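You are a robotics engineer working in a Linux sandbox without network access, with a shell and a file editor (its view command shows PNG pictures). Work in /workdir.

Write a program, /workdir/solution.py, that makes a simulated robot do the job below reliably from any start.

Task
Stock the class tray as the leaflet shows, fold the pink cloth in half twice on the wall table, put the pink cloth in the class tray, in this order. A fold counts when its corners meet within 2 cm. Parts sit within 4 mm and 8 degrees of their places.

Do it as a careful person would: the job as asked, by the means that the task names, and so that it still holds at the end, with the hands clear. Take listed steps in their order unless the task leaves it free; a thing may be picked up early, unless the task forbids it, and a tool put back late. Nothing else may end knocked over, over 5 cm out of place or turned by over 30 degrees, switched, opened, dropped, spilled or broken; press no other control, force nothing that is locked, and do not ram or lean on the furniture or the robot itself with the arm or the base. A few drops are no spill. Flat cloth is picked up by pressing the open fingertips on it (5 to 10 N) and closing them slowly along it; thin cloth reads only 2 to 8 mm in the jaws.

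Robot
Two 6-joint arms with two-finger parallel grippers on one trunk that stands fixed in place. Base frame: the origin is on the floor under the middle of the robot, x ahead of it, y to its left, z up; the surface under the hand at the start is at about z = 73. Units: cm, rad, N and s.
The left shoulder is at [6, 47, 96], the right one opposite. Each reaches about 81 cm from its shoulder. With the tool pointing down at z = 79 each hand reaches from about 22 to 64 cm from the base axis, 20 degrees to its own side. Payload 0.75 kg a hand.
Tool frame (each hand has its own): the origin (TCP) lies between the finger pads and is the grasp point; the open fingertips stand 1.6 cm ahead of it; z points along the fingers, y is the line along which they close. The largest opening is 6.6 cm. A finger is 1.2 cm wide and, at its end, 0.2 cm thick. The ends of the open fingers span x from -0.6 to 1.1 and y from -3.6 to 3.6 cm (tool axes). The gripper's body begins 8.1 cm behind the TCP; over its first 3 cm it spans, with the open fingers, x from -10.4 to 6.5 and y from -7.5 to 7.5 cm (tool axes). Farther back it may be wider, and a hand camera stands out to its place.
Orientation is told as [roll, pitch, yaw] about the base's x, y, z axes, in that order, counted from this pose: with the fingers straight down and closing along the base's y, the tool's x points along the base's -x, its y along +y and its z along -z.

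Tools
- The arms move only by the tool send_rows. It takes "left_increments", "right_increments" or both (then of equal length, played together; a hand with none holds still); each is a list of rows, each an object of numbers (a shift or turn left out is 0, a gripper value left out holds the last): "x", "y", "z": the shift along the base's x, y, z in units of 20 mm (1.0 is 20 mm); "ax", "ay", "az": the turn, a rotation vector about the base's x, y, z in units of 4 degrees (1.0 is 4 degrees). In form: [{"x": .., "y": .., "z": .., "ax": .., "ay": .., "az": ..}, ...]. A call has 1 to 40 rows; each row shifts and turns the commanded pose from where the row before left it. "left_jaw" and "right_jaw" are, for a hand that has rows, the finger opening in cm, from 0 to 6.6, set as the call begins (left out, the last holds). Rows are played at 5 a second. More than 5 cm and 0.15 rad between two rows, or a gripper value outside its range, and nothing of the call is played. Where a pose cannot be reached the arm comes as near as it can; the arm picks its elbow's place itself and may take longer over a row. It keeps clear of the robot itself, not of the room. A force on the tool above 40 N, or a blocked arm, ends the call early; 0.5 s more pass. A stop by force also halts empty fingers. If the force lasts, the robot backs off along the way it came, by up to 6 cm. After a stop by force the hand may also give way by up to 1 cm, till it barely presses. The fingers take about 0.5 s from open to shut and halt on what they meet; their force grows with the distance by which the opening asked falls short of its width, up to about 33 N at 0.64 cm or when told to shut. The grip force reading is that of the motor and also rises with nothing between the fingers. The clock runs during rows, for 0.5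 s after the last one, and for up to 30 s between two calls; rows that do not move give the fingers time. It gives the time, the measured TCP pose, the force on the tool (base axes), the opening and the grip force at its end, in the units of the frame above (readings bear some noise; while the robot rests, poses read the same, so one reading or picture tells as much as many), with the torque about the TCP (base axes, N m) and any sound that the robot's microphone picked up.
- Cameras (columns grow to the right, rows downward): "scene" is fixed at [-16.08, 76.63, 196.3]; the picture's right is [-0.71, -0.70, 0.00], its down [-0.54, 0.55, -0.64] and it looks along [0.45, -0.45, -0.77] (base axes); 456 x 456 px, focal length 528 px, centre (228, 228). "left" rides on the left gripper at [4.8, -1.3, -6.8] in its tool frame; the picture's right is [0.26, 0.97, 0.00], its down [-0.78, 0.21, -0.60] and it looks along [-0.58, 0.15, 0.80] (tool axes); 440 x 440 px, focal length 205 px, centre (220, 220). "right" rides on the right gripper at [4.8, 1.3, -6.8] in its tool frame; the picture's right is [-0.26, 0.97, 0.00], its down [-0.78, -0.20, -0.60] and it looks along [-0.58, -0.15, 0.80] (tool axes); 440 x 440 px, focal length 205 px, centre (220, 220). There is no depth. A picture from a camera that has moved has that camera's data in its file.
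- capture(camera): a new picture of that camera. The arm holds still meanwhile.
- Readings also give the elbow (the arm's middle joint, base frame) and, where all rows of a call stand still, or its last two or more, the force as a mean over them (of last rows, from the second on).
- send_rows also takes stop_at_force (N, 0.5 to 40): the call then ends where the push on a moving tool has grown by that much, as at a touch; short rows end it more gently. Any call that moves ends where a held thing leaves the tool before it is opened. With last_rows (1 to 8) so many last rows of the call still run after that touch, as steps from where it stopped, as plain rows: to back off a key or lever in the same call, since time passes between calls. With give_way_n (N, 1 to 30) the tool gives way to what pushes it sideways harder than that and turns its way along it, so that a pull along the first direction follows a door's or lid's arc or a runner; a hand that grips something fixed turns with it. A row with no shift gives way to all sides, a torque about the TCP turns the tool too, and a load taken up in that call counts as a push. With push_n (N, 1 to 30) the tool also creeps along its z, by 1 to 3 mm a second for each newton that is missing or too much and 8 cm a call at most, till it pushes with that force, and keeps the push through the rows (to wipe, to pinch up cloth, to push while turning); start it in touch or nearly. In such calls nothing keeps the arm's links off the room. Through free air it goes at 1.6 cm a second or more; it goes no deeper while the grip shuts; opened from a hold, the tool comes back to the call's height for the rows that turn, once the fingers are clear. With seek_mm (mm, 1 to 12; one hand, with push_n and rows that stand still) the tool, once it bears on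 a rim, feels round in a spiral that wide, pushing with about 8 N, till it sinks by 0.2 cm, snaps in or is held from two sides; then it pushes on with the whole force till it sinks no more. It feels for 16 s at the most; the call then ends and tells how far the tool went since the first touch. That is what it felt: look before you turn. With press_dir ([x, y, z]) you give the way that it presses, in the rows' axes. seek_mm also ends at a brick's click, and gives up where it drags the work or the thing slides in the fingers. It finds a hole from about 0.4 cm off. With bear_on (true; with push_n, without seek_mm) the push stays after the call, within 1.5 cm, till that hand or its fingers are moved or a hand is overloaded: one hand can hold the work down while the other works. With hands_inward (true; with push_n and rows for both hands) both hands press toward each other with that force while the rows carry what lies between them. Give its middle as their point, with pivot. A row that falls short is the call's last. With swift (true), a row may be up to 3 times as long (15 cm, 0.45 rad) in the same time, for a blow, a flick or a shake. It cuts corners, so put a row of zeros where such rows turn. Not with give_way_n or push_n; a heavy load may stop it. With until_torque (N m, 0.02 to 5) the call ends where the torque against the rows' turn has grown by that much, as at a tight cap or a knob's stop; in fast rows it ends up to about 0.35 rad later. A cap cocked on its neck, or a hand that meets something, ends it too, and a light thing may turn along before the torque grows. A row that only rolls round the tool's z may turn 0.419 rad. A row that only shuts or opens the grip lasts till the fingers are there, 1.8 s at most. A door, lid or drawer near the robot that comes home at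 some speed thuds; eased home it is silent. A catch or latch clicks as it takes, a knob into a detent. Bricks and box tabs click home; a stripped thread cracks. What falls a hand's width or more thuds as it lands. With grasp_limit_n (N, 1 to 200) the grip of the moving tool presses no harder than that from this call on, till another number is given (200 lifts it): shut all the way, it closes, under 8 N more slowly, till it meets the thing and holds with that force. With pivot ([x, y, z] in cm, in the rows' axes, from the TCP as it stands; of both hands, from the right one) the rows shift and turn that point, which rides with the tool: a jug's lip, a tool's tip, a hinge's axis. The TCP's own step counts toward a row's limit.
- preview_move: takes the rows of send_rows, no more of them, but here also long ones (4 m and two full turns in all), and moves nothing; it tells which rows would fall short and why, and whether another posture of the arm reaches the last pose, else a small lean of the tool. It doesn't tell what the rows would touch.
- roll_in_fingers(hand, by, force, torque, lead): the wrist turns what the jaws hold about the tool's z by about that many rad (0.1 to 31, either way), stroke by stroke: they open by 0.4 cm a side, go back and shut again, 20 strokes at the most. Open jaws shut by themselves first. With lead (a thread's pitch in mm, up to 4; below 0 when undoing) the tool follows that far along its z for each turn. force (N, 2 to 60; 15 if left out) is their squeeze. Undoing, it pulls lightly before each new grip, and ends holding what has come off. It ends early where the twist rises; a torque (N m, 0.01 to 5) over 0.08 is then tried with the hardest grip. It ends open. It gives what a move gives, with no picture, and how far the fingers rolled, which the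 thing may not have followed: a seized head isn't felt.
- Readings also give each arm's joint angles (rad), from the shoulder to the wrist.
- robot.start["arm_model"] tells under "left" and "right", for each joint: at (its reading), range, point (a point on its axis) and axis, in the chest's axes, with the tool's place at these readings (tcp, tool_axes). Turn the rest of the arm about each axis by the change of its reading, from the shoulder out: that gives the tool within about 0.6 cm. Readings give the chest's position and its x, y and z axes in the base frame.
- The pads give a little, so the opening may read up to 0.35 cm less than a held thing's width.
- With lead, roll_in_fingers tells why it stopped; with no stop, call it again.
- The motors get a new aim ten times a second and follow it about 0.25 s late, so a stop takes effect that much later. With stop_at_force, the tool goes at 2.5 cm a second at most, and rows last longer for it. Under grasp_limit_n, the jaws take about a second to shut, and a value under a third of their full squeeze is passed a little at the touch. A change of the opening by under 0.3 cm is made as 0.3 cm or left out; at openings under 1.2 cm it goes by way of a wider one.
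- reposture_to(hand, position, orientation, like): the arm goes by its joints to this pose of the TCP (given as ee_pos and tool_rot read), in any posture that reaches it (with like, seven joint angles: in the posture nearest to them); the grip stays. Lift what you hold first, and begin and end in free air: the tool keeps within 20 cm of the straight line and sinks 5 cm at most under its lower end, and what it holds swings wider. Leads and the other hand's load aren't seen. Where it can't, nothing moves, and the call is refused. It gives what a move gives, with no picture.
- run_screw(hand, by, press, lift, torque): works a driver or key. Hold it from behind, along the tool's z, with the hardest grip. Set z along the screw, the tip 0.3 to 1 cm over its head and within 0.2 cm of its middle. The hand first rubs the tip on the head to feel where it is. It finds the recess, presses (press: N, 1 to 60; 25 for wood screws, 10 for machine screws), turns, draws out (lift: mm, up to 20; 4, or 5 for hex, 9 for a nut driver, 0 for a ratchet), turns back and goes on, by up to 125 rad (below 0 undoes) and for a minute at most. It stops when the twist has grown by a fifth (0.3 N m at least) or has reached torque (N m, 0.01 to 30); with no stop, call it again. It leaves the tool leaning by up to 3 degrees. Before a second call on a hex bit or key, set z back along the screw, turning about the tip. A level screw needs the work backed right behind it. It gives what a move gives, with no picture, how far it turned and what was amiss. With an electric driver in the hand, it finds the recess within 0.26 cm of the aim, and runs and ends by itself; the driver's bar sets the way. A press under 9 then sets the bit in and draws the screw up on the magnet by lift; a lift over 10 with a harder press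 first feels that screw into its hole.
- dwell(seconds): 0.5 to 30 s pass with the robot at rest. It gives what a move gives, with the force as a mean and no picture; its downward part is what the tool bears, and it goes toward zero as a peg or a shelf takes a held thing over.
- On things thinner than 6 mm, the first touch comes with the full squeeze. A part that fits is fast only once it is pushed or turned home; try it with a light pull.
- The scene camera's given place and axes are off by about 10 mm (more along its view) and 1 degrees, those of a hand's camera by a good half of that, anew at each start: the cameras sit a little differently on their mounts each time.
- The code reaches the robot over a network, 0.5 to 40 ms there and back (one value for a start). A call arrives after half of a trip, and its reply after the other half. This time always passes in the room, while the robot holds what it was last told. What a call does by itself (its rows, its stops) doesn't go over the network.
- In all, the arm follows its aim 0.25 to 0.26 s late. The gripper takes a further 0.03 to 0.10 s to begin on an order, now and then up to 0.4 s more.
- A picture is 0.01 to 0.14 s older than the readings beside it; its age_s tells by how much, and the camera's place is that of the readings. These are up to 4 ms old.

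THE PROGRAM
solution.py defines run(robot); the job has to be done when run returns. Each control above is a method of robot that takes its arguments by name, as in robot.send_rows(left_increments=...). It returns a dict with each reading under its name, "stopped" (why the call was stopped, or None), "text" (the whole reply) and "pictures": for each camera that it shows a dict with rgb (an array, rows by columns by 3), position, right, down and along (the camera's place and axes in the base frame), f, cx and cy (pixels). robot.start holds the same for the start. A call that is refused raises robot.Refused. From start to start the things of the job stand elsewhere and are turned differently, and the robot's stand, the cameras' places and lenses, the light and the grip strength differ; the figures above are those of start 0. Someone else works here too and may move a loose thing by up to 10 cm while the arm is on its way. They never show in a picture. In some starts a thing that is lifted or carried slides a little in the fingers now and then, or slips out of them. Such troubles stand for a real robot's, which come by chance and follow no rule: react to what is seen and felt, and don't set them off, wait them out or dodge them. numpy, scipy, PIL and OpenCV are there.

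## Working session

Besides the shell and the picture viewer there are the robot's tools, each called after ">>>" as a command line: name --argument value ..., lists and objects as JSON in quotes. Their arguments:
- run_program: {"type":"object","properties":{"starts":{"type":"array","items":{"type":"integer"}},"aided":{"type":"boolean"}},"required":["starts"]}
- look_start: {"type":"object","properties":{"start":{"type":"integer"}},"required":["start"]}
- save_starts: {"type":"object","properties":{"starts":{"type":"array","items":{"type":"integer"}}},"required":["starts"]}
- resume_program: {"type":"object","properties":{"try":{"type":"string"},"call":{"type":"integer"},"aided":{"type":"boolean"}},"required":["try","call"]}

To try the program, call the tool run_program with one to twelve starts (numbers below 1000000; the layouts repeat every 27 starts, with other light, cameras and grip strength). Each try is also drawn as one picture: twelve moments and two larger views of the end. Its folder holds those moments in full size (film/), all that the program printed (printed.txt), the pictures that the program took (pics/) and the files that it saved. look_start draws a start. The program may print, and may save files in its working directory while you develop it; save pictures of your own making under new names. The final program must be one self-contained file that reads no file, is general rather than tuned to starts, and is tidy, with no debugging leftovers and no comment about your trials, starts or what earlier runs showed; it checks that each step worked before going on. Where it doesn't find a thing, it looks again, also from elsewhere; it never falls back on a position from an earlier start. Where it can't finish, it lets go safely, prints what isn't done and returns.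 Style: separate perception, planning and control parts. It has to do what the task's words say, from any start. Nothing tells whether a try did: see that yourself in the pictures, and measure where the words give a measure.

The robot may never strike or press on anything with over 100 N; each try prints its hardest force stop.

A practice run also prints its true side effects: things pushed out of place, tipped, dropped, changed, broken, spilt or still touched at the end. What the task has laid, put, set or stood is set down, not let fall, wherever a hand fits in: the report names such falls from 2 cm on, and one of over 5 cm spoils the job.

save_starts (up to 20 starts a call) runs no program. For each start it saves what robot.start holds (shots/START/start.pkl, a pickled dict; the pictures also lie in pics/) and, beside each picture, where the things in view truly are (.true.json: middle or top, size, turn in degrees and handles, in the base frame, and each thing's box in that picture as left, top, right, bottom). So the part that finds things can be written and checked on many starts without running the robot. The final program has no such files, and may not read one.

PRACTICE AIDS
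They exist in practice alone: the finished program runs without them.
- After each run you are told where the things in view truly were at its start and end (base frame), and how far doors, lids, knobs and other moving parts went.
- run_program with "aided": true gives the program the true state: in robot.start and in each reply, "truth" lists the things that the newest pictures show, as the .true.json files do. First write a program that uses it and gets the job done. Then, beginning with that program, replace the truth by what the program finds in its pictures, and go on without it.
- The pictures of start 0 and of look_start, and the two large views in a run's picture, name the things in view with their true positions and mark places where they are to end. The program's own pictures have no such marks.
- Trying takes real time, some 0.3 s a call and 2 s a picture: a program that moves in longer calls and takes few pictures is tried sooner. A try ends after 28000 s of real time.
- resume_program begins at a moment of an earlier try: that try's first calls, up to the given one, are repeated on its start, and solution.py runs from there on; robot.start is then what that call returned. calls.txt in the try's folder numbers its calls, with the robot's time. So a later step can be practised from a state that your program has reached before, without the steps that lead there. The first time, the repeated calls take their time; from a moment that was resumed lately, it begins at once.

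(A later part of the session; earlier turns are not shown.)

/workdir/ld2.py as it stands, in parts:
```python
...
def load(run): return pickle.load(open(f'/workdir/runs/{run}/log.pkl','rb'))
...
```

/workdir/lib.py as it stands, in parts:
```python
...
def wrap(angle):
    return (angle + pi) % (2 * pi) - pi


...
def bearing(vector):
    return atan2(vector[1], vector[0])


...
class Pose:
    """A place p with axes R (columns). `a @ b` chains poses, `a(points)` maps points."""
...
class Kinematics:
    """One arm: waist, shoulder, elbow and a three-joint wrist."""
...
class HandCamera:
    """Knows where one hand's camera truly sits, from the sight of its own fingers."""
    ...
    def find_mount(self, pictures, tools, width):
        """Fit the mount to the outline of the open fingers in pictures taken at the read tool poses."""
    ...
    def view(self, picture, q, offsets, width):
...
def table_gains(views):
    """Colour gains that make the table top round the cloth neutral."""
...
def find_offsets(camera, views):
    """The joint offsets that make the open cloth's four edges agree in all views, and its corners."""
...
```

```bash
cd /workdir && cat exp/p8.py exp/h.py exp/p20.py exp/fold5.py exp/collect2.py; cat trayfit.py
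```

```text
OFFS={}
def resumed(robot):
    import re,glob
    best=None
    txt=open(glob.glob(os.getcwd().rsplit('/',1)[0]+'/'+SRC+'_'+os.getcwd().split('_')[-1]+'/out.txt')[0]).read()
    m=re.findall(r'\[([^\]]*)\]',txt[txt.index('offs'):])
    return setup(robot,*[[float(v) for v in x.split()] for x in m[:2]])
def press(arms,force):
    robot=arms[0].robot
    both(arms,4,push_n=force,press_dir=[0,0,-1])
    for k in range(2):
        rows={}
        for a in arms:
            t=a.pose.R[2,1];ax=unit(a.pose.R[:,0]*[1,1,0]);v=-np.sign(np.cross(ax,a.pose.R[:,1])[2])*ax*np.clip(2*t,-.03,.03)*(abs(t)>.002)/ROW_TURN
            rows[a.side+'_increments']=[dict(ax=v[0],ay=v[1]),{},{}]
        r=robot.send_rows(**rows,push_n=force,press_dir=[0,0,-1])
        for a in arms:a.take(r)
def grab(arms,poses,force,limit,w=6.6):
    for a,P in zip(arms,poses): a.move(P.shifted(UP*3),jaw=w);a.move(P.shifted(UP*.4),step=1)
    press(arms,force);fz=[a.force[2].item() for a in arms]
    both(arms,12,0,push_n=force,press_dir=[0,0,-1],grasp_limit_n=limit);w1=[a.width for a in arms];both(arms,3,0,grasp_limit_n=200)
    say('grab',fz,w1,[a.width for a in arms],[a.pose.p-P.p for a,P in zip(arms,poses)],[round(degrees(a.pose.R[2,1]),1) for a in arms])
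def run(robot):
    robot=Rec(robot)
    try: go(robot)
    except Exception:
        import traceback;say(traceback.format_exc()[-700:])
def held(a,p,head,lean,tilt=0,spare=1.3):
    """tilt: about the heading axis; yields toward the shoulder where needed"""
    def mk(l,t): return tippose(p,rot(heading(head)*t)@tool_axes(head,l))
    x=np.array([lean,tilt],float);k=a.kinematics
    for i in range(200):
        r=k.wrist_range(mk(*x))
        if r<60.55-spare: break
        g=np.array([k.wrist_range(mk(*(x+e*.01)))-r for e in np.eye(2)])*[.25,1]
        x-=unit(g)*.01
    P=mk(*x)
    if not k.reaches(P,spare-.1): say('no pose',a.side,p,np.degrees(x),k.inverse(P))
    a.lt=np.degrees(x)
    return P
def leanfor(a,g,head,least=0):
    sg=np.sign(heading(head)@(g-a.kinematics.shoulder))
    for lean in np.arange(least,60,2)*sg:
        if a.kinematics.reaches(tippose(g,tool_axes(head,radians(lean))),2): break
    return radians(lean)
def halve(robot,arms,gs,heads,leans,length,mid,way,turn=0,f=6,lim=6,tilt=30,tag='',stretch=0,rise=0,keep=False):
    poses=[tippose(g,tool_axes(h,l)) for g,h,l in zip(gs,heads,leans)]
    say(tag,'leans',np.degrees(leans),np.array(gs)[:,:2].ravel())
    for a,P in zip(arms,poses): a.jump(P.shifted([0,-a.kinematics.sign*20,12]))
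    for a in arms:a.jaws(6.6,1)
    glide(arms,[P.shifted(UP*4) for P in poses],2.5)
    grab(arms,poses,f,lim)
    for a in arms:a.guess_aim(0)
    glide(arms,[a.pose.shifted(UP*3) for a in arms],1);glide(arms,[P.shifted(UP*5) for P in poses],1)
    say([a.width for a in arms],[a.pose(TIP) for a in arms])
    c0=(gs[0]+gs[1])/2;half=(gs[0]-gs[1])/2*[1,1,0];half+=unit(half)*stretch/2
    sweep=6+(length-2.9)/.8;top=mid-way*sweep+UP*(length+2);c1=c0+UP*(length+3)
    def pose(i,c,s,t):
        h=heads[i]+turn*s;sg=np.sign(np.cross(heading(h),-UP)@-way)
        return held(arms[i],c+UP*rise*i*s+(1-2*i)*rot_z(turn*s)@half,h,leans[i]*(1-s*(turn!=0)),t*sg*(1-keep*i))
    def run_(keys): 
        paths=[[pose(i,*k) for k in keys] for i in (0,1)]
        ok=move_together(arms,paths)
        for a,p in zip(arms,paths):
            if norm(a.pose.p-p[-1].p)>1.5: say('short',a.side,a.pose.p-p[-1].p,a.reply['text'][-300:].replace('\n',' ')[:100]);raise Trouble()
        say('  lt',[a.lt for a in arms],[a.pose.p-p[-1].p for a,p in zip(arms,paths)])
    run_([(c0+UP*z,0,0) for z in np.linspace(6,length+3,8)])
    n=max(8,int(abs(turn)/.045),int(norm(top-c1)/1.2))
    run_([(c1+(top-c1)*s,s,0) for s in (1-np.cos(np.linspace(0,pi,n)))/2]);both(arms,4)
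    run_([(mid-way*sweep*(1-s)+UP*np.interp(s*sweep,[0,6,sweep],[length+.8,length-1.6,1.3]),1,s*radians(tilt)) for s in np.linspace(0,1,25)])
    arms=arms[:1] if keep else arms;both(arms,3,2.5)
    glide(arms,[a.pose.shifted(way*3.5+UP*.3) for a in arms],1);glide(arms,[a.pose.shifted(UP*8) for a in arms],2);scene(robot,'laid'+tag)

def reachy(a,p,A,spare=1.5,local=None):
    """axes A, leaning away from the shoulder as far as needed"""
    ax=np.cross(heading(bearing(p-a.kinematics.shoulder)),UP)
    for l in np.radians(np.arange(0,70,1.)):
        B=rot(ax*l)@A;P=Pose(p-B@(TIP if local is None else local),B)
        if a.kinematics.wrist_range(P)<60.55-spare and a.kinematics.inverse(P)[1]<1.17: break
    return P
def fm(c): return ' | '.join(' '.join(f'{v:.1f}' for v in p) for p in c)+f" spread {norm(c[:,None]-c,axis=2).max():.1f}"
def keyed(keys,n):
    keys=np.array(keys,float);s=np.linspace(0,len(keys)-1,n+1)[1:]
    return np.array([np.interp(s,np.arange(len(keys)),k) for k in keys.T]).T
SRC='044'
def go(robot):
    no=int(os.getcwd().split('start')[-1]);robot.no=no%27
    tt=tr_(robot,'class tray','centre');robot.rim=rim=tt['centre'][1]+11.5+8*abs(sin(radians(tt['yaw']+90)));edge=tr_(robot,'wall table','top')['top'][0]-22.85
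    if robot.start['t']>5: L,R=resumed(robot)
    else:
        L,R,c=calibrate(robot);NL,NR,FR,FL=c;yaw=bearing(FL+FR-NL-NR);ex=heading(yaw);ey=np.cross(UP,ex)
        gs=[(NL+FL)/2-ey*2.2,(NR+FR)/2+ey*2.2];hs=[yaw-pi/2,yaw-pi/2]
        halve(robot,(L,R),gs,hs,[leanfor(a,g,h) for a,g,h in zip((L,R),gs,hs)],10.85,np.array([max(edge,31.5)+4,rim+3.5+16.7,73.1]),-heading(0),-yaw,tilt=35,stretch=-.5,keep=True,rise=.7)
        say('resume',robot.n)
    swing(robot,L,R)
def swing(robot,L,R):
    c=own(robot);S=Pose(np.r_[((c[0]+c[3])/2)[:2],73]);loc=lambda:S.local(own(robot));say('laid',fm(S.local(c)),S.local(R.pose(TIP)))
    def LP(p,lean,r,yaw=0): return reachy(L,S(p),tool_axes(radians(yaw-90),radians(lean),pi-radians(r)),1.3)
    L.jump(LP([-6,8,10],65,0));L.jaws(6.6,1)
    def RP(x,y,z,h,t,lean): return reachy(R,S([x,y,z]),rot([radians(lean),0,0])@rot([0,-radians(t),0])@tool_axes(radians(h)))
    p0=S.local(R.pose(TIP))
    R.move(*[RP(*k) for k in keyed([(*p0,-90,0,0),(-8,-30,7,-90,0,0),(-4,-27,12,-60,0,0),(-2,-21,16,0,0,10),(-3,-14,18,50,0,20)],24)],step=3);raw(robot,'left');say('apex',fm(loc()),robot.n)
    R.move(*[RP(*k) for k in keyed([(-3,-14,18,50,0,20),(-7,-9,19,90,0,35)],7)],step=3);R.jaws(0,4);raw(robot,'left');raw(robot,'right');c=loc();say('hang',fm(c),S.local(R.pose(TIP)),robot.n)
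    g=c[1:3].mean(0);top=S.local(R.pose(TIP));g=g+unit(top-g)*2.0;g[1]=c[1:3,1].min()-2.3
    lean=65
    L.move(LP(g+[0,6,2.5],lean,0));raw(robot,'left');L.move(LP(g,lean,0),step=1);raw(robot,'left');L.jaws(0,6);raw(robot,'left');say('grip',L.width,S.local(L.pose(TIP)),fm(loc()),robot.n)
    w=norm(g-top)-.3;xo=-2.0;n=14
    kl=keyed([(*g,lean,0),(*((g+[xo,-10,13])/2+[1.5,0,-1]),60,45),(xo,-10,13,55,90)],n)
    pl=[LP(k[:3],k[3],k[4]) for k in kl];pr=[]
    for k,a in zip(kl,np.linspace(0,1,n+1)[1:]):
        d=unit(top-g);d=unit(d*cos(a*pi/2)+np.array([-1,0,0])*sin(a*pi/2));pr.append(RP(*(k[:3]+d*w),90,20*a,35+10*a))
    def go2(pl,pr):
        move_together((L,R),(pl,pr));say('  err',L.pose.p-pl[-1].p,R.pose.p-pr[-1].p)
        if max(norm(L.pose.p-pl[-1].p),norm(R.pose.p-pr[-1].p))>1.5: say(L.reply['text'][:300])
    go2(pl,pr);raw(robot,'left');c=loc();say('spread',fm(c),S.local(L.pose(TIP)),robot.n)
    off=c[1:3].mean(0)-S.local(L.pose(TIP));e=(c[0]+c[3])/2;goal=np.array([e[0]-off[0],e[1]-2.3,1.2])
    kl=keyed([(xo,-10,13),(goal[0],goal[1]-4,9),(goal[0],goal[1]-1,4.5),goal],14)
    go2([LP(k,55-5*a,90) for k,a in zip(kl,np.linspace(0,1,14))],[RP(*(k+[-w,0,1.2*a]),90,20,45) for k,a in zip(kl,np.linspace(0,1,14))]);raw(robot,'left');say('down',fm(loc()),S.local(L.pose(TIP)),robot.n)
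    R.jaws(2.5,3);R.move(R.pose.shifted([-3.5,0,1]),step=1);R.move(R.pose.shifted([0,-10,10]));say('right off',fm(loc()))
    L.jaws(1.5,3);L.move(L.pose.shifted([0,3.5,0]),step=1);L.move(L.pose.shifted([0,2,8]));raw(robot,'left');say('done',fm(loc()))
def tilted(head,tilt): return rot(heading(head)*tilt)@tool_axes(head)
def at(p,R,local): return Pose(p-R@np.array(local),R)
def run(robot):
    robot=Rec(robot)
    try: go(robot)
    finally: save()
def go(robot):
    robot.no=no=startno(robot);say(no)
    L,R,c=calibrate(robot);arms=(L,R)
    NL,NR,FR,FL=c;yaw=bearing(FL+FR-NL-NR);ex=heading(yaw);ey=np.cross(UP,ex);w,f=6.6,5
    poses=[]
    for a,s in((L,1),(R,-1)):
        g=((NL+FL)/2 if s>0 else (NR+FR)/2)-s*ey*2.5
        P=holdpose(a,g,yaw-s*pi/2,ex,0)
        a.move(P.shifted(UP*10));poses.append(P)
    pinch(arms,poses,w,f)
    tt=tr_(robot,'class tray','centre');ty=wrap(2*radians(tt['yaw']+90))/2;ex=heading(ty);ey=np.cross(UP,ex);tc=np.array(tt['centre'])*[1,1,0]+UP*73
    cu=-5.75 if abs(tt['yaw']+90)<45 else 5.75
    over={0:1.6,1:1.2,3:1.6,4:1.6,7:1.2,23:1.6,25:1.4}.get(no,1.4)
    un=max(cu-10.5,(min(NL[0],NR[0])+3-tc[0]))
    span=norm((L.pose(TIP)-R.pose(TIP))[:2])-.2
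    mid=tc+ex*(un+10.6)+ey*(11-over+16.3)+UP*.1;ends=[mid+ey*span/2,mid-ey*span/2+UP*2]
    lay(arms,13.85-w/2+.5,ends,ex,[ty-pi/2,ty+pi/2],0)
    c=own(robot);e=(c[1]+c[2])/2;u=(e-tc)@ex+6.3;say('edge v',(c[1:3]-tc)@ey,'u',u,un,robot.n);ve=(e-tc)@ey
    L.move(lookpose(L,tc[0]+u-14,tc[1]+40,92,0,10,40),jaw=6.6)
    T=tilted(ty,radians(45));low=[0.29,-3.3,1.6]
    P=lambda v,z:at(tc+ex*u+ey*v+UP*z,T,low)
    R.move(P(ve-2,9),jaw=6.6);R.move(P(ve-2,2.5));R.move(P(ve-2,.7),step=1);raw(robot,'right');say('low',R.pose(low)-tc,R.force)
    R.move(P(10.4,.65),step=.6);raw(robot,'right');say('in',R.pose(low)-tc,R.force,tcloth(robot))
    R.move(P(10.4,2.9),step=.8);raw(robot,'right');R.move(P(ve+2.2,3),step=.6)
    tip=R.pose(low)
    for w in (4.5,2.5,1.2,0):
        R.move(at(tip,T,[0.29,-w/2,1.6]),jaw=w,step=1)
    ws=[R.jaws(0,1) for k in range(4)];say('shut',ws,R.reply['right_gripper_force'],robot.n)
    Q=lambda v,z,t:at(tc+ex*u+ey*v+UP*z,tilted(ty,radians(t)),TIP)
    R.move(Q(12.5,6,45),step=1.2);raw(robot,'right');R.move(Q(11,9,45),Q(11.5,13,40),step=1.2);raw(robot,'right');raw(robot,'left');c=own(robot);say('apex',R.width,tcloth(robot),robot.n)
    if abs(c[1,2]-c[2,2])>5: return
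    a=(c[0]+c[3])/2;av=(a-tc)@ey;u=(a-tc)@ex+6.3
    for t in range(40,60,3):
        if R.kinematics.reaches(Q(av-1,2,t),1.0): break
    say('left end',av,u,'tilt',t)
    R.move(Q(av-16,13,t),Q(av-12,11,t),Q(av-7,6,t),step=1.2)
    R.move(Q(av-4.5,2,t),step=1);raw(robot,'left');say('down',tcloth(robot),robot.n)
    tip=R.pose(TIP);T=R.pose.R
    for w in (1.5,3):R.move(at(tip,T,[0.29,-w/2,1.6]),jaw=w,step=1)
    R.move(R.pose.shifted(ey*3.5-UP*.3),step=1);R.move(R.pose.shifted(UP*8-ey*1));raw(robot,'left');c=own(robot);say('done',robot.n,tcloth(robot))
    m=c.mean(0);sv=(m-tc)@ey-15.9;u=(m-tc)@ex+6.3;T=tilted(ty,radians(35));say('spine',sv)
    if sv<16.3: return
    R.move(P(sv-1.2,7),jaw=6.6);R.move(P(sv-1.2,.15),step=1);raw(robot,'right');say('low',R.pose(low)-tc,R.force)
    R.move(P(sv+2.2,.1),step=.6);raw(robot,'right');say('in',R.pose(low)-tc,R.force,tcloth(robot))
    tip=R.pose(low)+UP*.5
    for w in (4.5,2.5,1.2,0):
        R.move(at(tip,T,[0.29,-w/2,1.6]),jaw=w,step=1)
    R.jaws(0,3);say('shut',R.width,R.reply['right_gripper_force'])
    R.move(Q(sv+1,5.5,45),step=1.2);u=cu;R.move(Q(4,6,45),Q(-6.5,5.5,45),step=1.5);raw(robot,'right');say('over',tcloth(robot))
    R.move(Q(-6,2,40),step=1);tip=R.pose(TIP);T=R.pose.R
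    for w in (1.5,3):R.move(at(tip,T,[0.29,-w/2,1.6]),jaw=w,step=1)
    R.move(R.pose.shifted(-ey*3.5+UP*2.5),step=1);R.move(lookpose(R,tc[0]+cu-10,tc[1],92,0,15,-20),jaw=6.6);raw(robot,'right');scene(robot,'end');say('tray',tc,ty)
def go(robot):
    L,R=Arm(robot,'left'),Arm(robot,'right');D=[]
    def cap(a,tag):
        p=a.picture();D.append(dict(pic=p,q=a.q,read=a.read.p,readR=a.read.R,width=a.width,tag=tag,side=a.side,truth=robot.truth))
    for a in(L,R): a.jump(Pose([32,-45*a.kinematics.sign,100],tool_axes(0)))
    for x,y,z,daz,lean,roll in [(36,-32,100,0,0,-15),(48,-32,98,0,-10,-25)]:
        R.move(lookpose(R,x,y,z,daz,lean,roll),step=4);cap(R,'tray')
    a=L;s=-1
    for x,y,z,daz,lean,roll in [(32,-14,100,0,0,-20),(36,-4,102,0,10,-55),(42,2,100,0,25,-20),(45,0,96,-35,25,35),(40,-8,90,30,10,-70),(38,-12,90,0,-10,20),(28,-20,88,0,25,0)]:
        a.move(lookpose(a,x,y*s,z,daz*s,lean,roll*s),step=4);cap(a,'cloth')
    for x,y,z,lean in [(44,24,94,-20),(44,39,94,-20),(44,54,94,-20),(54,54,94,-5),(54,39,94,-5),(54,24,94,-5),(58,24,92,20),(58,39,92,20),(58,54,92,20)]:
        a.move(Pose([x,y,z],tool_axes(radians(-15),radians(lean))),step=4);cap(a,'parts')
    pickle.dump(D,open('log.pkl','wb'))
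from ld import *
from scipy.spatial.transform import Rotation as Rot
from scipy.ndimage import map_coordinates
from scipy.optimize import least_squares
G0=dict(hw=2.3,hd=2.3,d0=5.5,d1=6.0,pu=13.5,pv=8.2,pv2=-8.2,pr=0.45,ph=6.7,ru=13.5,rv=2.1,rv2=-2.1,ro=1.85,ri=1.45,rh=1.8,su=8.5,s1=6.9,s2=2.3,s3=-2.3,s4=-6.9,so=1.35,si=0.95,sh=2.8)
def height(g,u,v):
    h=np.where((abs(u)<17.5)&(abs(v)<11.5),0.5,0.)
    h=np.where((h>0)&((abs(u)>17)|(abs(v)>11)),g['hw'],h)
    h=np.where((h>0)&(u>g['d0'])&(u<g['d1']),g['hd'],h)
    for k in('rv','rv2'):
        r=np.hypot(u-g['ru'],v-g[k]); h=np.where((r<g['ro'])&(r>g['ri']),g['rh'],h)
    for k in('s1','s2','s3','s4'):
        r=np.hypot(u-g['su'],v-g[k]); h=np.where((r<g['so'])&(r>g['si']),g['sh'],h)
    for k in('pv','pv2'):
        r=np.hypot(u-g['pu'],v-g[k]); h=np.where(r<g['pr'],g['ph'],h)
    return h
def edges(g,c):
    "P,T,S(high side),N(face normal),chan"
    out=[]
    def add(P,T,S,N,ch,mode):
        n=len(P); b=lambda a:np.broadcast_to(np.array(a,float),(n,3))
        out.append((P,b(T),b(S),b(N),np.full(n,ch),np.full(n,mode)))
    def wall(a,b,N,top,bot,outer,n):
        a=np.array(a,float);b=np.array(b,float);t=(np.arange(n)+.5)/n
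        xy=a+(b-a)*t[:,None]; T=np.r_[(b-a)/np.linalg.norm(b-a),0]; N=np.array([*N,0.])
        add(np.c_[xy,np.full(n,top)],T,-N,N,0,1)
        if outer:
            add(np.c_[xy,np.full(n,top)],T,-N,N,1,-1); add(np.c_[xy,np.full(n,bot)],T,-N*0+[0,0,1],N,1,1)
        else: add(np.c_[xy,np.full(n,bot)],T,N,N,0,1)
    for s in(1,-1):
        wall((-17.5,11.5*s),(17.5,11.5*s),(0,s),g['hw'],0,1,36); wall((17.5*s,-11.5),(17.5*s,11.5),(s,0),g['hw'],0,1,24)
        wall((-17,11*s),(17,11*s),(0,-s),g['hw'],.5,0,36); wall((17*s,-11),(17*s,11),(-s,0),g['hw'],.5,0,24)
    wall((g['d0'],-11),(g['d0'],11),(-1,0),g['hd'],.5,0,24); wall((g['d1'],-11),(g['d1'],11),(1,0),g['hd'],.5,0,24)
    a=np.arange(24)*np.pi/12; E=np.c_[np.cos(a),np.sin(a),0*a]; T=np.c_[-np.sin(a),np.cos(a),0*a]
    for u,v,ro,ri,h in[(g['ru'],g[k],g['ro'],g['ri'],g['rh']) for k in('rv','rv2')]+[(g['su'],g[k],g['so'],g['si'],g['sh']) for k in('s1','s2','s3','s4')]:
        add([u,v,h]+ro*E,T,-E,E,0,1); add([u,v,h]+ri*E,T,E,-E,0,1)
        if ro>1.6: add([u,v,.5]+ro*E,T,E,E,0,1); add([u,v,.5]+ri*E,T,-E,-E,0,1)
    for k in('pv','pv2'):
        o=np.array([g['pu'],g[k],0]); d=(c-o)*[1,1,0]; D=np.linalg.norm(d); d/=D; s=np.array([-d[1],d[0],0]); z=np.linspace(1,6.3,12)[:,None]*[0,0,1]
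        for q in(1,-1):
            e=d*g['pr']/D+q*s*np.sqrt(1-(g['pr']/D)**2)
            add(o+g['pr']*e+z,[0,0,1],-e,d,2,0)
        for q in(-.3,0,.3):
            e=-d*np.cos(q)+s*np.sin(q); add((o+g['pr']*e*0.9+[0,0,g['ph']])[None],np.cross([0,0,1],e),-e,d,2,0)
            add((o-g['pr']*e+[0,0,.5])[None],np.cross([0,0,1],e),e,d,2,0)
    return [np.concatenate(x) for x in zip(*out)]
def visible(g,P,N,mode,c):
    d=c-P; L=np.linalg.norm(d,axis=1); d/=L[:,None]
    f=(d*N).sum(1); ok=np.where(mode==1,f>0.12,np.where(mode==-1,f<-0.02,True))
    s=np.arange(0.25,12,0.15)
    Q=P[:,None]+d[:,None]*s[None,:,None]
    return ok&~(height(g,Q[...,0],Q[...,1])>Q[...,2]+0.02).any(1)
def chans(rgb):
    f=cv2.GaussianBlur(rgb.astype(np.float32),(0,0),0.7)
    lum=f.mean(2); b=(f[...,2]-f[...,0])
    nb=b/(cv2.GaussianBlur(lum,(0,0),3)+20)
    return np.stack([lum/(cv2.GaussianBlur(lum,(0,0),3)+10),nb,-nb]),lum,b/(lum+10)
def proj(P,R,c,f=205.2):
    q=(P-c)@R; return q[:,:2]/np.maximum(q[:,2:],1e-3)*f+219.5,q[:,2]
def measure(g,ch,bad,R,c,rng):
    P,T,S,N,k,mode=edges(g,c); uv,z=proj(P,R,c)
    ok=visible(g,P,N,mode,c)&(z>2)&(uv>3).all(1)&(uv<436).all(1)
    ok[ok]&=~bad[uv[ok,1].astype(int),uv[ok,0].astype(int)]
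    i=np.flatnonzero(ok); uv=uv[i]
    t=proj(P[i]+.01*T[i],R,c)[0]-uv; t/=np.linalg.norm(t,axis=1)[:,None]; n=np.c_[-t[:,1],t[:,0]]
    n*=np.sign(((proj(P[i]+.01*S[i],R,c)[0]-uv)*n).sum(1))[:,None]
    s=np.arange(-rng-1,rng+1.01,.5); prof=0
    for o in(-1,0,1):
        X=uv[:,None]+n[:,None]*s[None,:,None]+o*t[:,None]
        prof=prof+map_coordinates(ch,[np.repeat(k[i][:,None],len(s),1),X[...,1],X[...,0]],order=1,mode='nearest')/3
    gr=prof[:,2:]-prof[:,:-2]; s=s[1:-1]
    j=np.argmax((gr*np.exp(-.5*(s/rng)**2))[:,1:-1],1)+1; r=np.arange(len(j)); a,b,cc=gr[r,j-1],gr[r,j],gr[r,j+1]
    off=s[j]+.5*np.clip(.5*(a-cc)/np.minimum(a-2*b+cc,-1e-6),-1,1)
    w=np.clip((b-.02)/.08,0,1)
    return i,uv+n*off[:,None],n,w
def fit(g,pic,R,c,ranges=(25,18,12,8,6,4,3,2,2)):
    ch,lum,b=chans(pic['rgb'])
    bad=cv2.dilate(cv2.morphologyEx(((lum<45)&(b<.3)).astype(np.uint8),cv2.MORPH_OPEN,np.ones((7,7))),np.ones((9,9)))>0
    R0,c0=R,c
    for rng in ranges:
        i,m,n,w=measure(g,ch,bad,R,c,rng); E=edges(g,c); P=E[0][i]
        if rng>7: w=w*(E[4][i]>0)+.1*w
        def res(x):
            Rx=Rot.from_rotvec(x[:3]).as_matrix()@R
            return np.r_[((proj(P,Rx,c+x[3:])[0]-m)*n).sum(1)*w,Rot.from_matrix(Rx@R0.T).as_rotvec()*5,(c+x[3:]-c0)*.3]
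        s=least_squares(res,np.zeros(6),loss='cauchy',f_scale=max(.4,rng/4),x_scale=[.01]*3+[.2]*3)
        R=Rot.from_rotvec(s.x[:3]).as_matrix()@R;c=c+s.x[3:]
    r=res(s.x)[:-6]
    return R,c,(i,m,n,w),(np.mean((abs(r)<.7)&(w>.3)),len(i))
def draw(g,pic,R,c):
    im=cv2.resize(pic['rgb'][...,::-1],None,fx=2,fy=2,interpolation=cv2.INTER_CUBIC)
    P,T,S,N,k,mode=edges(g,c); uv,z=proj(P,R,c); ok=visible(g,P,N,mode,c)&(z>2)
    for u in uv[ok]:
        if abs(u).max()<1000: cv2.circle(im,tuple(np.round((u*2+.5)*4).astype(int).tolist()),5,(0,0,255),-1,cv2.LINE_AA,2)
    return im[::-1,::-1]
def trayT(truth):
    t=[t for t in truth if t['name']=='class tray' and 'centre' in t][0]
    return Rot.from_euler('z',t['yaw']+90,degrees=True).as_matrix(),np.array([*t['centre'][:2],73.])
def nominal(p,Rt,ct): return Rt.T@np.c_[p['right'],p['down'],p['along']],Rt.T@(p['position']-ct)
if __name__=='__main__':
    C=caps('004_start0')[10:32]; Rt,ct=trayT(C[0]['truth']); ims=[]
    for p in C:
        R,c=nominal(p,Rt,ct); R1,c1,M,q=fit(G0,p,R,c)
        print(np.degrees(Rot.from_matrix(R1@R.T).as_rotvec()),c1-c,q); ims.append(draw(G0,p,R1,c1))
    mont(ims[:4],2,'v/b.png')
```

View /workdir/start0/pics/000_scene.png

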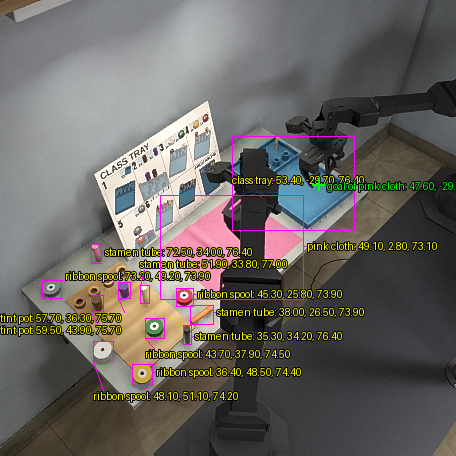

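```bash
cd /workdir && cat mont.py ld.py build.py && cat > sv.py <<'E'
import pickle,sys,numpy as np,cv2
from mont import *
D=pickle.load(open(f'runs/045_start{sys.argv[1]}/log.pkl','rb'))
ims=[d['pic']['rgb'][::-1,::-1,::-1] for d in D if d['tag']=='parts']
rows=[np.hstack(ims[i:i+3]) for i in (0,3,6)]
cv2.imwrite('v/m.png',np.vstack(rows))
for t in D[12]['truth']: print(t)
E
sed -i '/from mont/d' sv.py; python sv.py 0
```

```text
import sys, cv2, numpy as np
def mont(ims, cols, out, scale=1, labels=None):
    ims=[cv2.resize(i,None,fx=scale,fy=scale,interpolation=cv2.INTER_CUBIC) if scale!=1 else i.copy() for i in ims]
    h=max(i.shape[0] for i in ims); w=max(i.shape[1] for i in ims)
    rows=(len(ims)+cols-1)//cols
    M=np.zeros((rows*h,cols*w,3),np.uint8)
    for k,i in enumerate(ims):
        if labels: cv2.putText(i,str(labels[k]),(3,16),0,0.55,(0,255,255),2)
        M[(k//cols)*h:(k//cols)*h+i.shape[0],(k%cols)*w:(k%cols)*w+i.shape[1]]=i
    cv2.imwrite(out,M)
import pickle,glob,numpy as np,cv2
from mont import mont
np.set_printoptions(precision=2,suppress=True,linewidth=170)
def caps(run):
    L=pickle.load(open(f'runs/{run}/log.pkl','rb'))
    out=[]
    for r in L:
        if r.get('pictures'):
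            (c,p),=r['pictures'].items()
            out.append(dict(p,cam=c,state=r.get('state'),truth=r.get('truth')))
    return out
def up(p): return np.ascontiguousarray(p['rgb'][::-1,::-1,::-1])
import sys,glob
parts=sorted(glob.glob('/workdir/src/[a-w]_*.py'))
txt=''.join(open(p).read() for p in parts)
open('/workdir/lib.py','w').write(txt)
for e in sys.argv[1:]: txt+=open(e).read()
open('/workdir/solution.py','w').write(txt.rstrip()+'\n')

# undefined-name check
import symtable, builtins
_src=open('solution.py').read();_t=symtable.symtable(_src,'solution.py','exec')
_def={s.get_name() for s in _t.get_symbols() if s.is_assigned() or s.is_imported() or s.is_namespace()}|set(dir(builtins))
_used=set()
def _walk(t):
    for s in t.get_symbols():
        if s.is_referenced() and (s.is_global() or t is _t):
            _used.add(s.get_name())
            if s.get_name() not in _def: print('UNDEFINED',s.get_name(),'in',t.get_name())
    for c in t.get_children(): _walk(c)
_walk(_t)
if '-u' in sys.argv or len(sys.argv)==1: print('unused:',sorted(_def-set(dir(builtins))-_used))
{'name': 'class tray', 'centre': [53.4, -29.7, 76.4], 'size': [23.0, 35.0, 6.8], 'yaw': -93.0, 'tilt': 0, 'foot_top_z': [73.0, 79.8]}
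{'name': 'ribbon spool', 'centre': [43.7, 37.9, 74.5], 'size': [4.6, 4.4, 1.8], 'yaw': 152.0, 'tilt': 0, 'foot_top_z': [73.6, 75.4]}
{'name': 'ribbon spool', 'centre': [48.1, 51.1, 74.2], 'size': [4.6, 4.4, 1.8], 'yaw': -62.0, 'tilt': 8, 'foot_top_z': [72.9, 75.5]}
{'name': 'ribbon spool', 'centre': [45.3, 25.8, 73.9], 'size': [4.6, 4.4, 1.8], 'yaw': 90.0, 'tilt': 0, 'foot_top_z': [73.0, 74.8]}
{'name': 'ribbon spool', 'centre': [36.4, 48.5, 74.4], 'size': [4.6, 4.4, 1.8], 'yaw': -161.0, 'tilt': 15, 'foot_top_z': [72.8, 76.1]}
{'name': 'ribbon spool', 'centre': [73.2, 49.2, 73.9], 'size': [4.6, 4.4, 1.8], 'yaw': -35.0, 'tilt': 0, 'foot_top_z': [73.0, 74.8]}
{'name': 'stamen tube', 'centre': [35.3, 34.2, 76.4], 'size': [1.8, 1.8, 6.8], 'yaw': -33.0, 'tilt': 0, 'foot_top_z': [73.0, 79.8]}
{'name': 'stamen tube', 'centre': [38.0, 26.5, 73.9], 'size': [1.8, 1.8, 6.8], 'yaw': 175.0, 'tilt': 89, 'foot_top_z': [72.5, 75.2]}
{'name': 'stamen tube', 'centre': [51.9, 33.8, 77.0], 'size': [1.8, 1.8, 6.8], 'yaw': -110.0, 'tilt': 0, 'foot_top_z': [73.6, 80.4]}
{'name': 'stamen tube', 'centre': [72.5, 34.0, 76.4], 'size': [1.8, 1.8, 6.8], 'yaw': -66.0, 'tilt': 0, 'foot_top_z': [73.0, 79.8]}
{'name': 'tint pot', 'centre': [57.7, 36.3, 75.7], 'size': [2.7, 2.7, 4.2], 'yaw': -70.0, 'tilt': 0, 'foot_top_z': [73.6, 77.8]}
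{'name': 'tint pot', 'centre': [59.5, 43.9, 75.7], 'size': [2.7, 2.7, 4.2], 'yaw': 123.0, 'tilt': 0, 'foot_top_z': [73.6, 77.8]}
{'name': 'pink cloth', 'centre': [49.1, 2.8, 73.1], 'corners': [[35.0, -13.7, 73.1], [62.6, -13.5, 73.1], [63.2, 18.7, 73.1], [35.4, 19.5, 73.1]], 'top_z': 74.1, 'own_corners': [[35.4, 19.5, 73.1], [35.0, -13.7, 73.1], [62.6, -13.5, 73.1], [63.2, 18.7, 73.1]], 'lies_open': 0.98}
{'name': 'wall table', 'top': [56.0, 5.0, 73.0], 'size': [98.0, 45.7], 'yaw': -90.0}
{'name': 'class tray', 'top': [47.6, -29.4, 73.5], 'size': [22.0, 22.5], 'yaw': -93.0}
{'name': 'parts board', 'centre': [52.2, 39.5, 74.1], 'size': [19.0, 31.0, 2.2], 'yaw': -90.0, 'tilt': 0, 'foot_top_z': [73.0, 75.2]}
```

View /workdir/v/m.png

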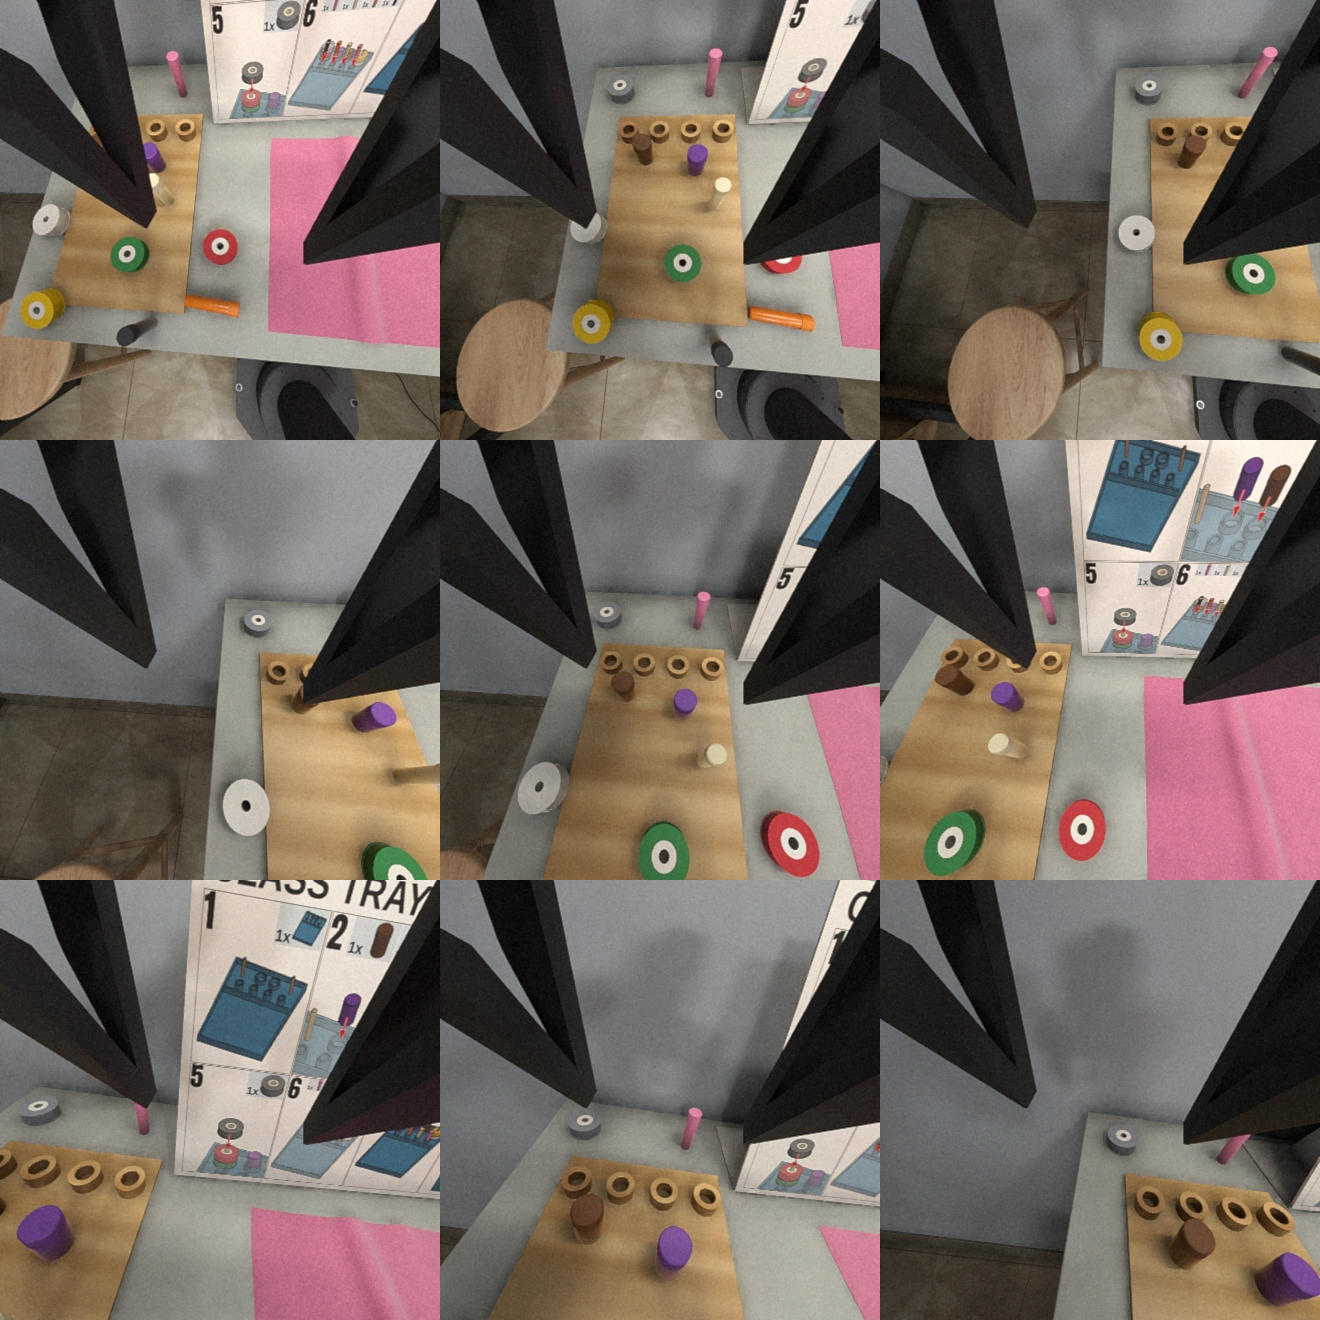

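```bash
cd /workdir && cat > prep.py <<'E'
import pickle,sys,os,glob,json
from lib import *
def truth(no):
    T={}
    for f in sorted(glob.glob(f'shots/{no%27}/pics/*.true.json')):
        for t in json.load(open(f))['things']: T.setdefault((t['name'],tuple(t.get('centre',t.get('top')))),t)
    return list(T.values())
def load(run,no):
    D=pickle.load(open(f'runs/{run}_start{no}/log.pkl','rb'))
    cam=HandCamera(Kinematics('left'));C=[d for d in D if d['tag']=='cloth']
    fn=f'runs/{run}_start{no}/cal.pkl'
    if os.path.exists(fn): t,m,cam.gains,off,c=pickle.load(open(fn,'rb'));cam.told=Pose(*t);cam.mount=Pose(*m)
    else:
        cam.find_mount([d['pic'] for d in C],[Pose(d['read'],d['readR']) for d in C],C[0]['width'])
        cam.gains=table_gains([cam.view(d['pic'],d['q'],np.zeros(6),d['width']) for d in C])
        off,c,sp=find_offsets(cam,[cam.view(d['pic'],d['q'],np.zeros(6),d['width']) for d in C])
        tc=np.array([t for d in D for t in d['truth'] if t['name']=='pink cloth'][0]['own_corners'])
        sh=cam.kinematics.shoulder;w=wrap(bearing(tc.mean(0)-sh)-bearing(c.mean(0)-sh));off[0]-=w
        pickle.dump(((cam.told.p,cam.told.R),(cam.mount.p,cam.mount.R),cam.gains,off,c),open(fn,'wb'))
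    V={tag:[cam.view(d['pic'],d['q'],off,d['width']) for d in D if d['tag']==tag] for tag in('cloth','parts')}
    best=max((d['truth'] for d in D),key=lambda T:sum(t['name'] in('ribbon spool','stamen tube','tint pot') for t in T))
    return cam,off,V,best,D
if __name__=='__main__':
    for no in range(12):
        cam,off,V,T,D=load('045',no);print(no,np.degrees(off).round(1),cam.gains.round(2),sum(t['name'] in('ribbon spool','stamen tube','tint pot') for t in T))
E
OMP_NUM_THREADS=1 python prep.py; tail -15 solution.py | head -3
```

```text
0 [-0.6 -0.1  0.1  1.5  0.5  3.9] [0.97 0.98 1.05] 11
1 [ 0.4 -0.3  0.3 -1.7  0.5  0.5] [0.97 0.99 1.04] 11
2 [ 0.8 -0.2  0.1 -2.1  1.4  0.1] [0.99 0.98 1.03] 11
3 [ 0.9  0.3 -0.2 -3.1  0.4  3.7] [0.95 0.98 1.07] 11
4 [-1.3 -0.1 -0.   2.5  1.4 -2.1] [0.98 0.98 1.04] 11
5 [ 0.3  0.2 -0.1 -0.8 -0.2  0.8] [0.93 0.99 1.09] 11
6 [ 0.4  0.7 -0.7 -2.4  1.5  1. ] [0.98 0.99 1.04] 11
7 [ 1.2  0.2 -0.5 -1.8 -1.8 -2.3] [0.99 0.99 1.02] 11
8 [ 0.6  0.  -0.1 -1.2 -0.6  1. ] [0.96 0.98 1.06] 11
9 [ 0.1  0.7 -0.6 -0.3 -0.2 -1.2] [0.98 0.97 1.05] 11
10 [-1.2 -0.3  0.   2.6  1.2  0. ] [0.95 0.99 1.07] 11
11 [ 0.1 -0.4  0.3 -0.7  1.9 -0.4] [0.94 0.99 1.08] 11
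    except Exception:
        import traceback;say(traceback.format_exc()[-700:])
def go(robot):
```

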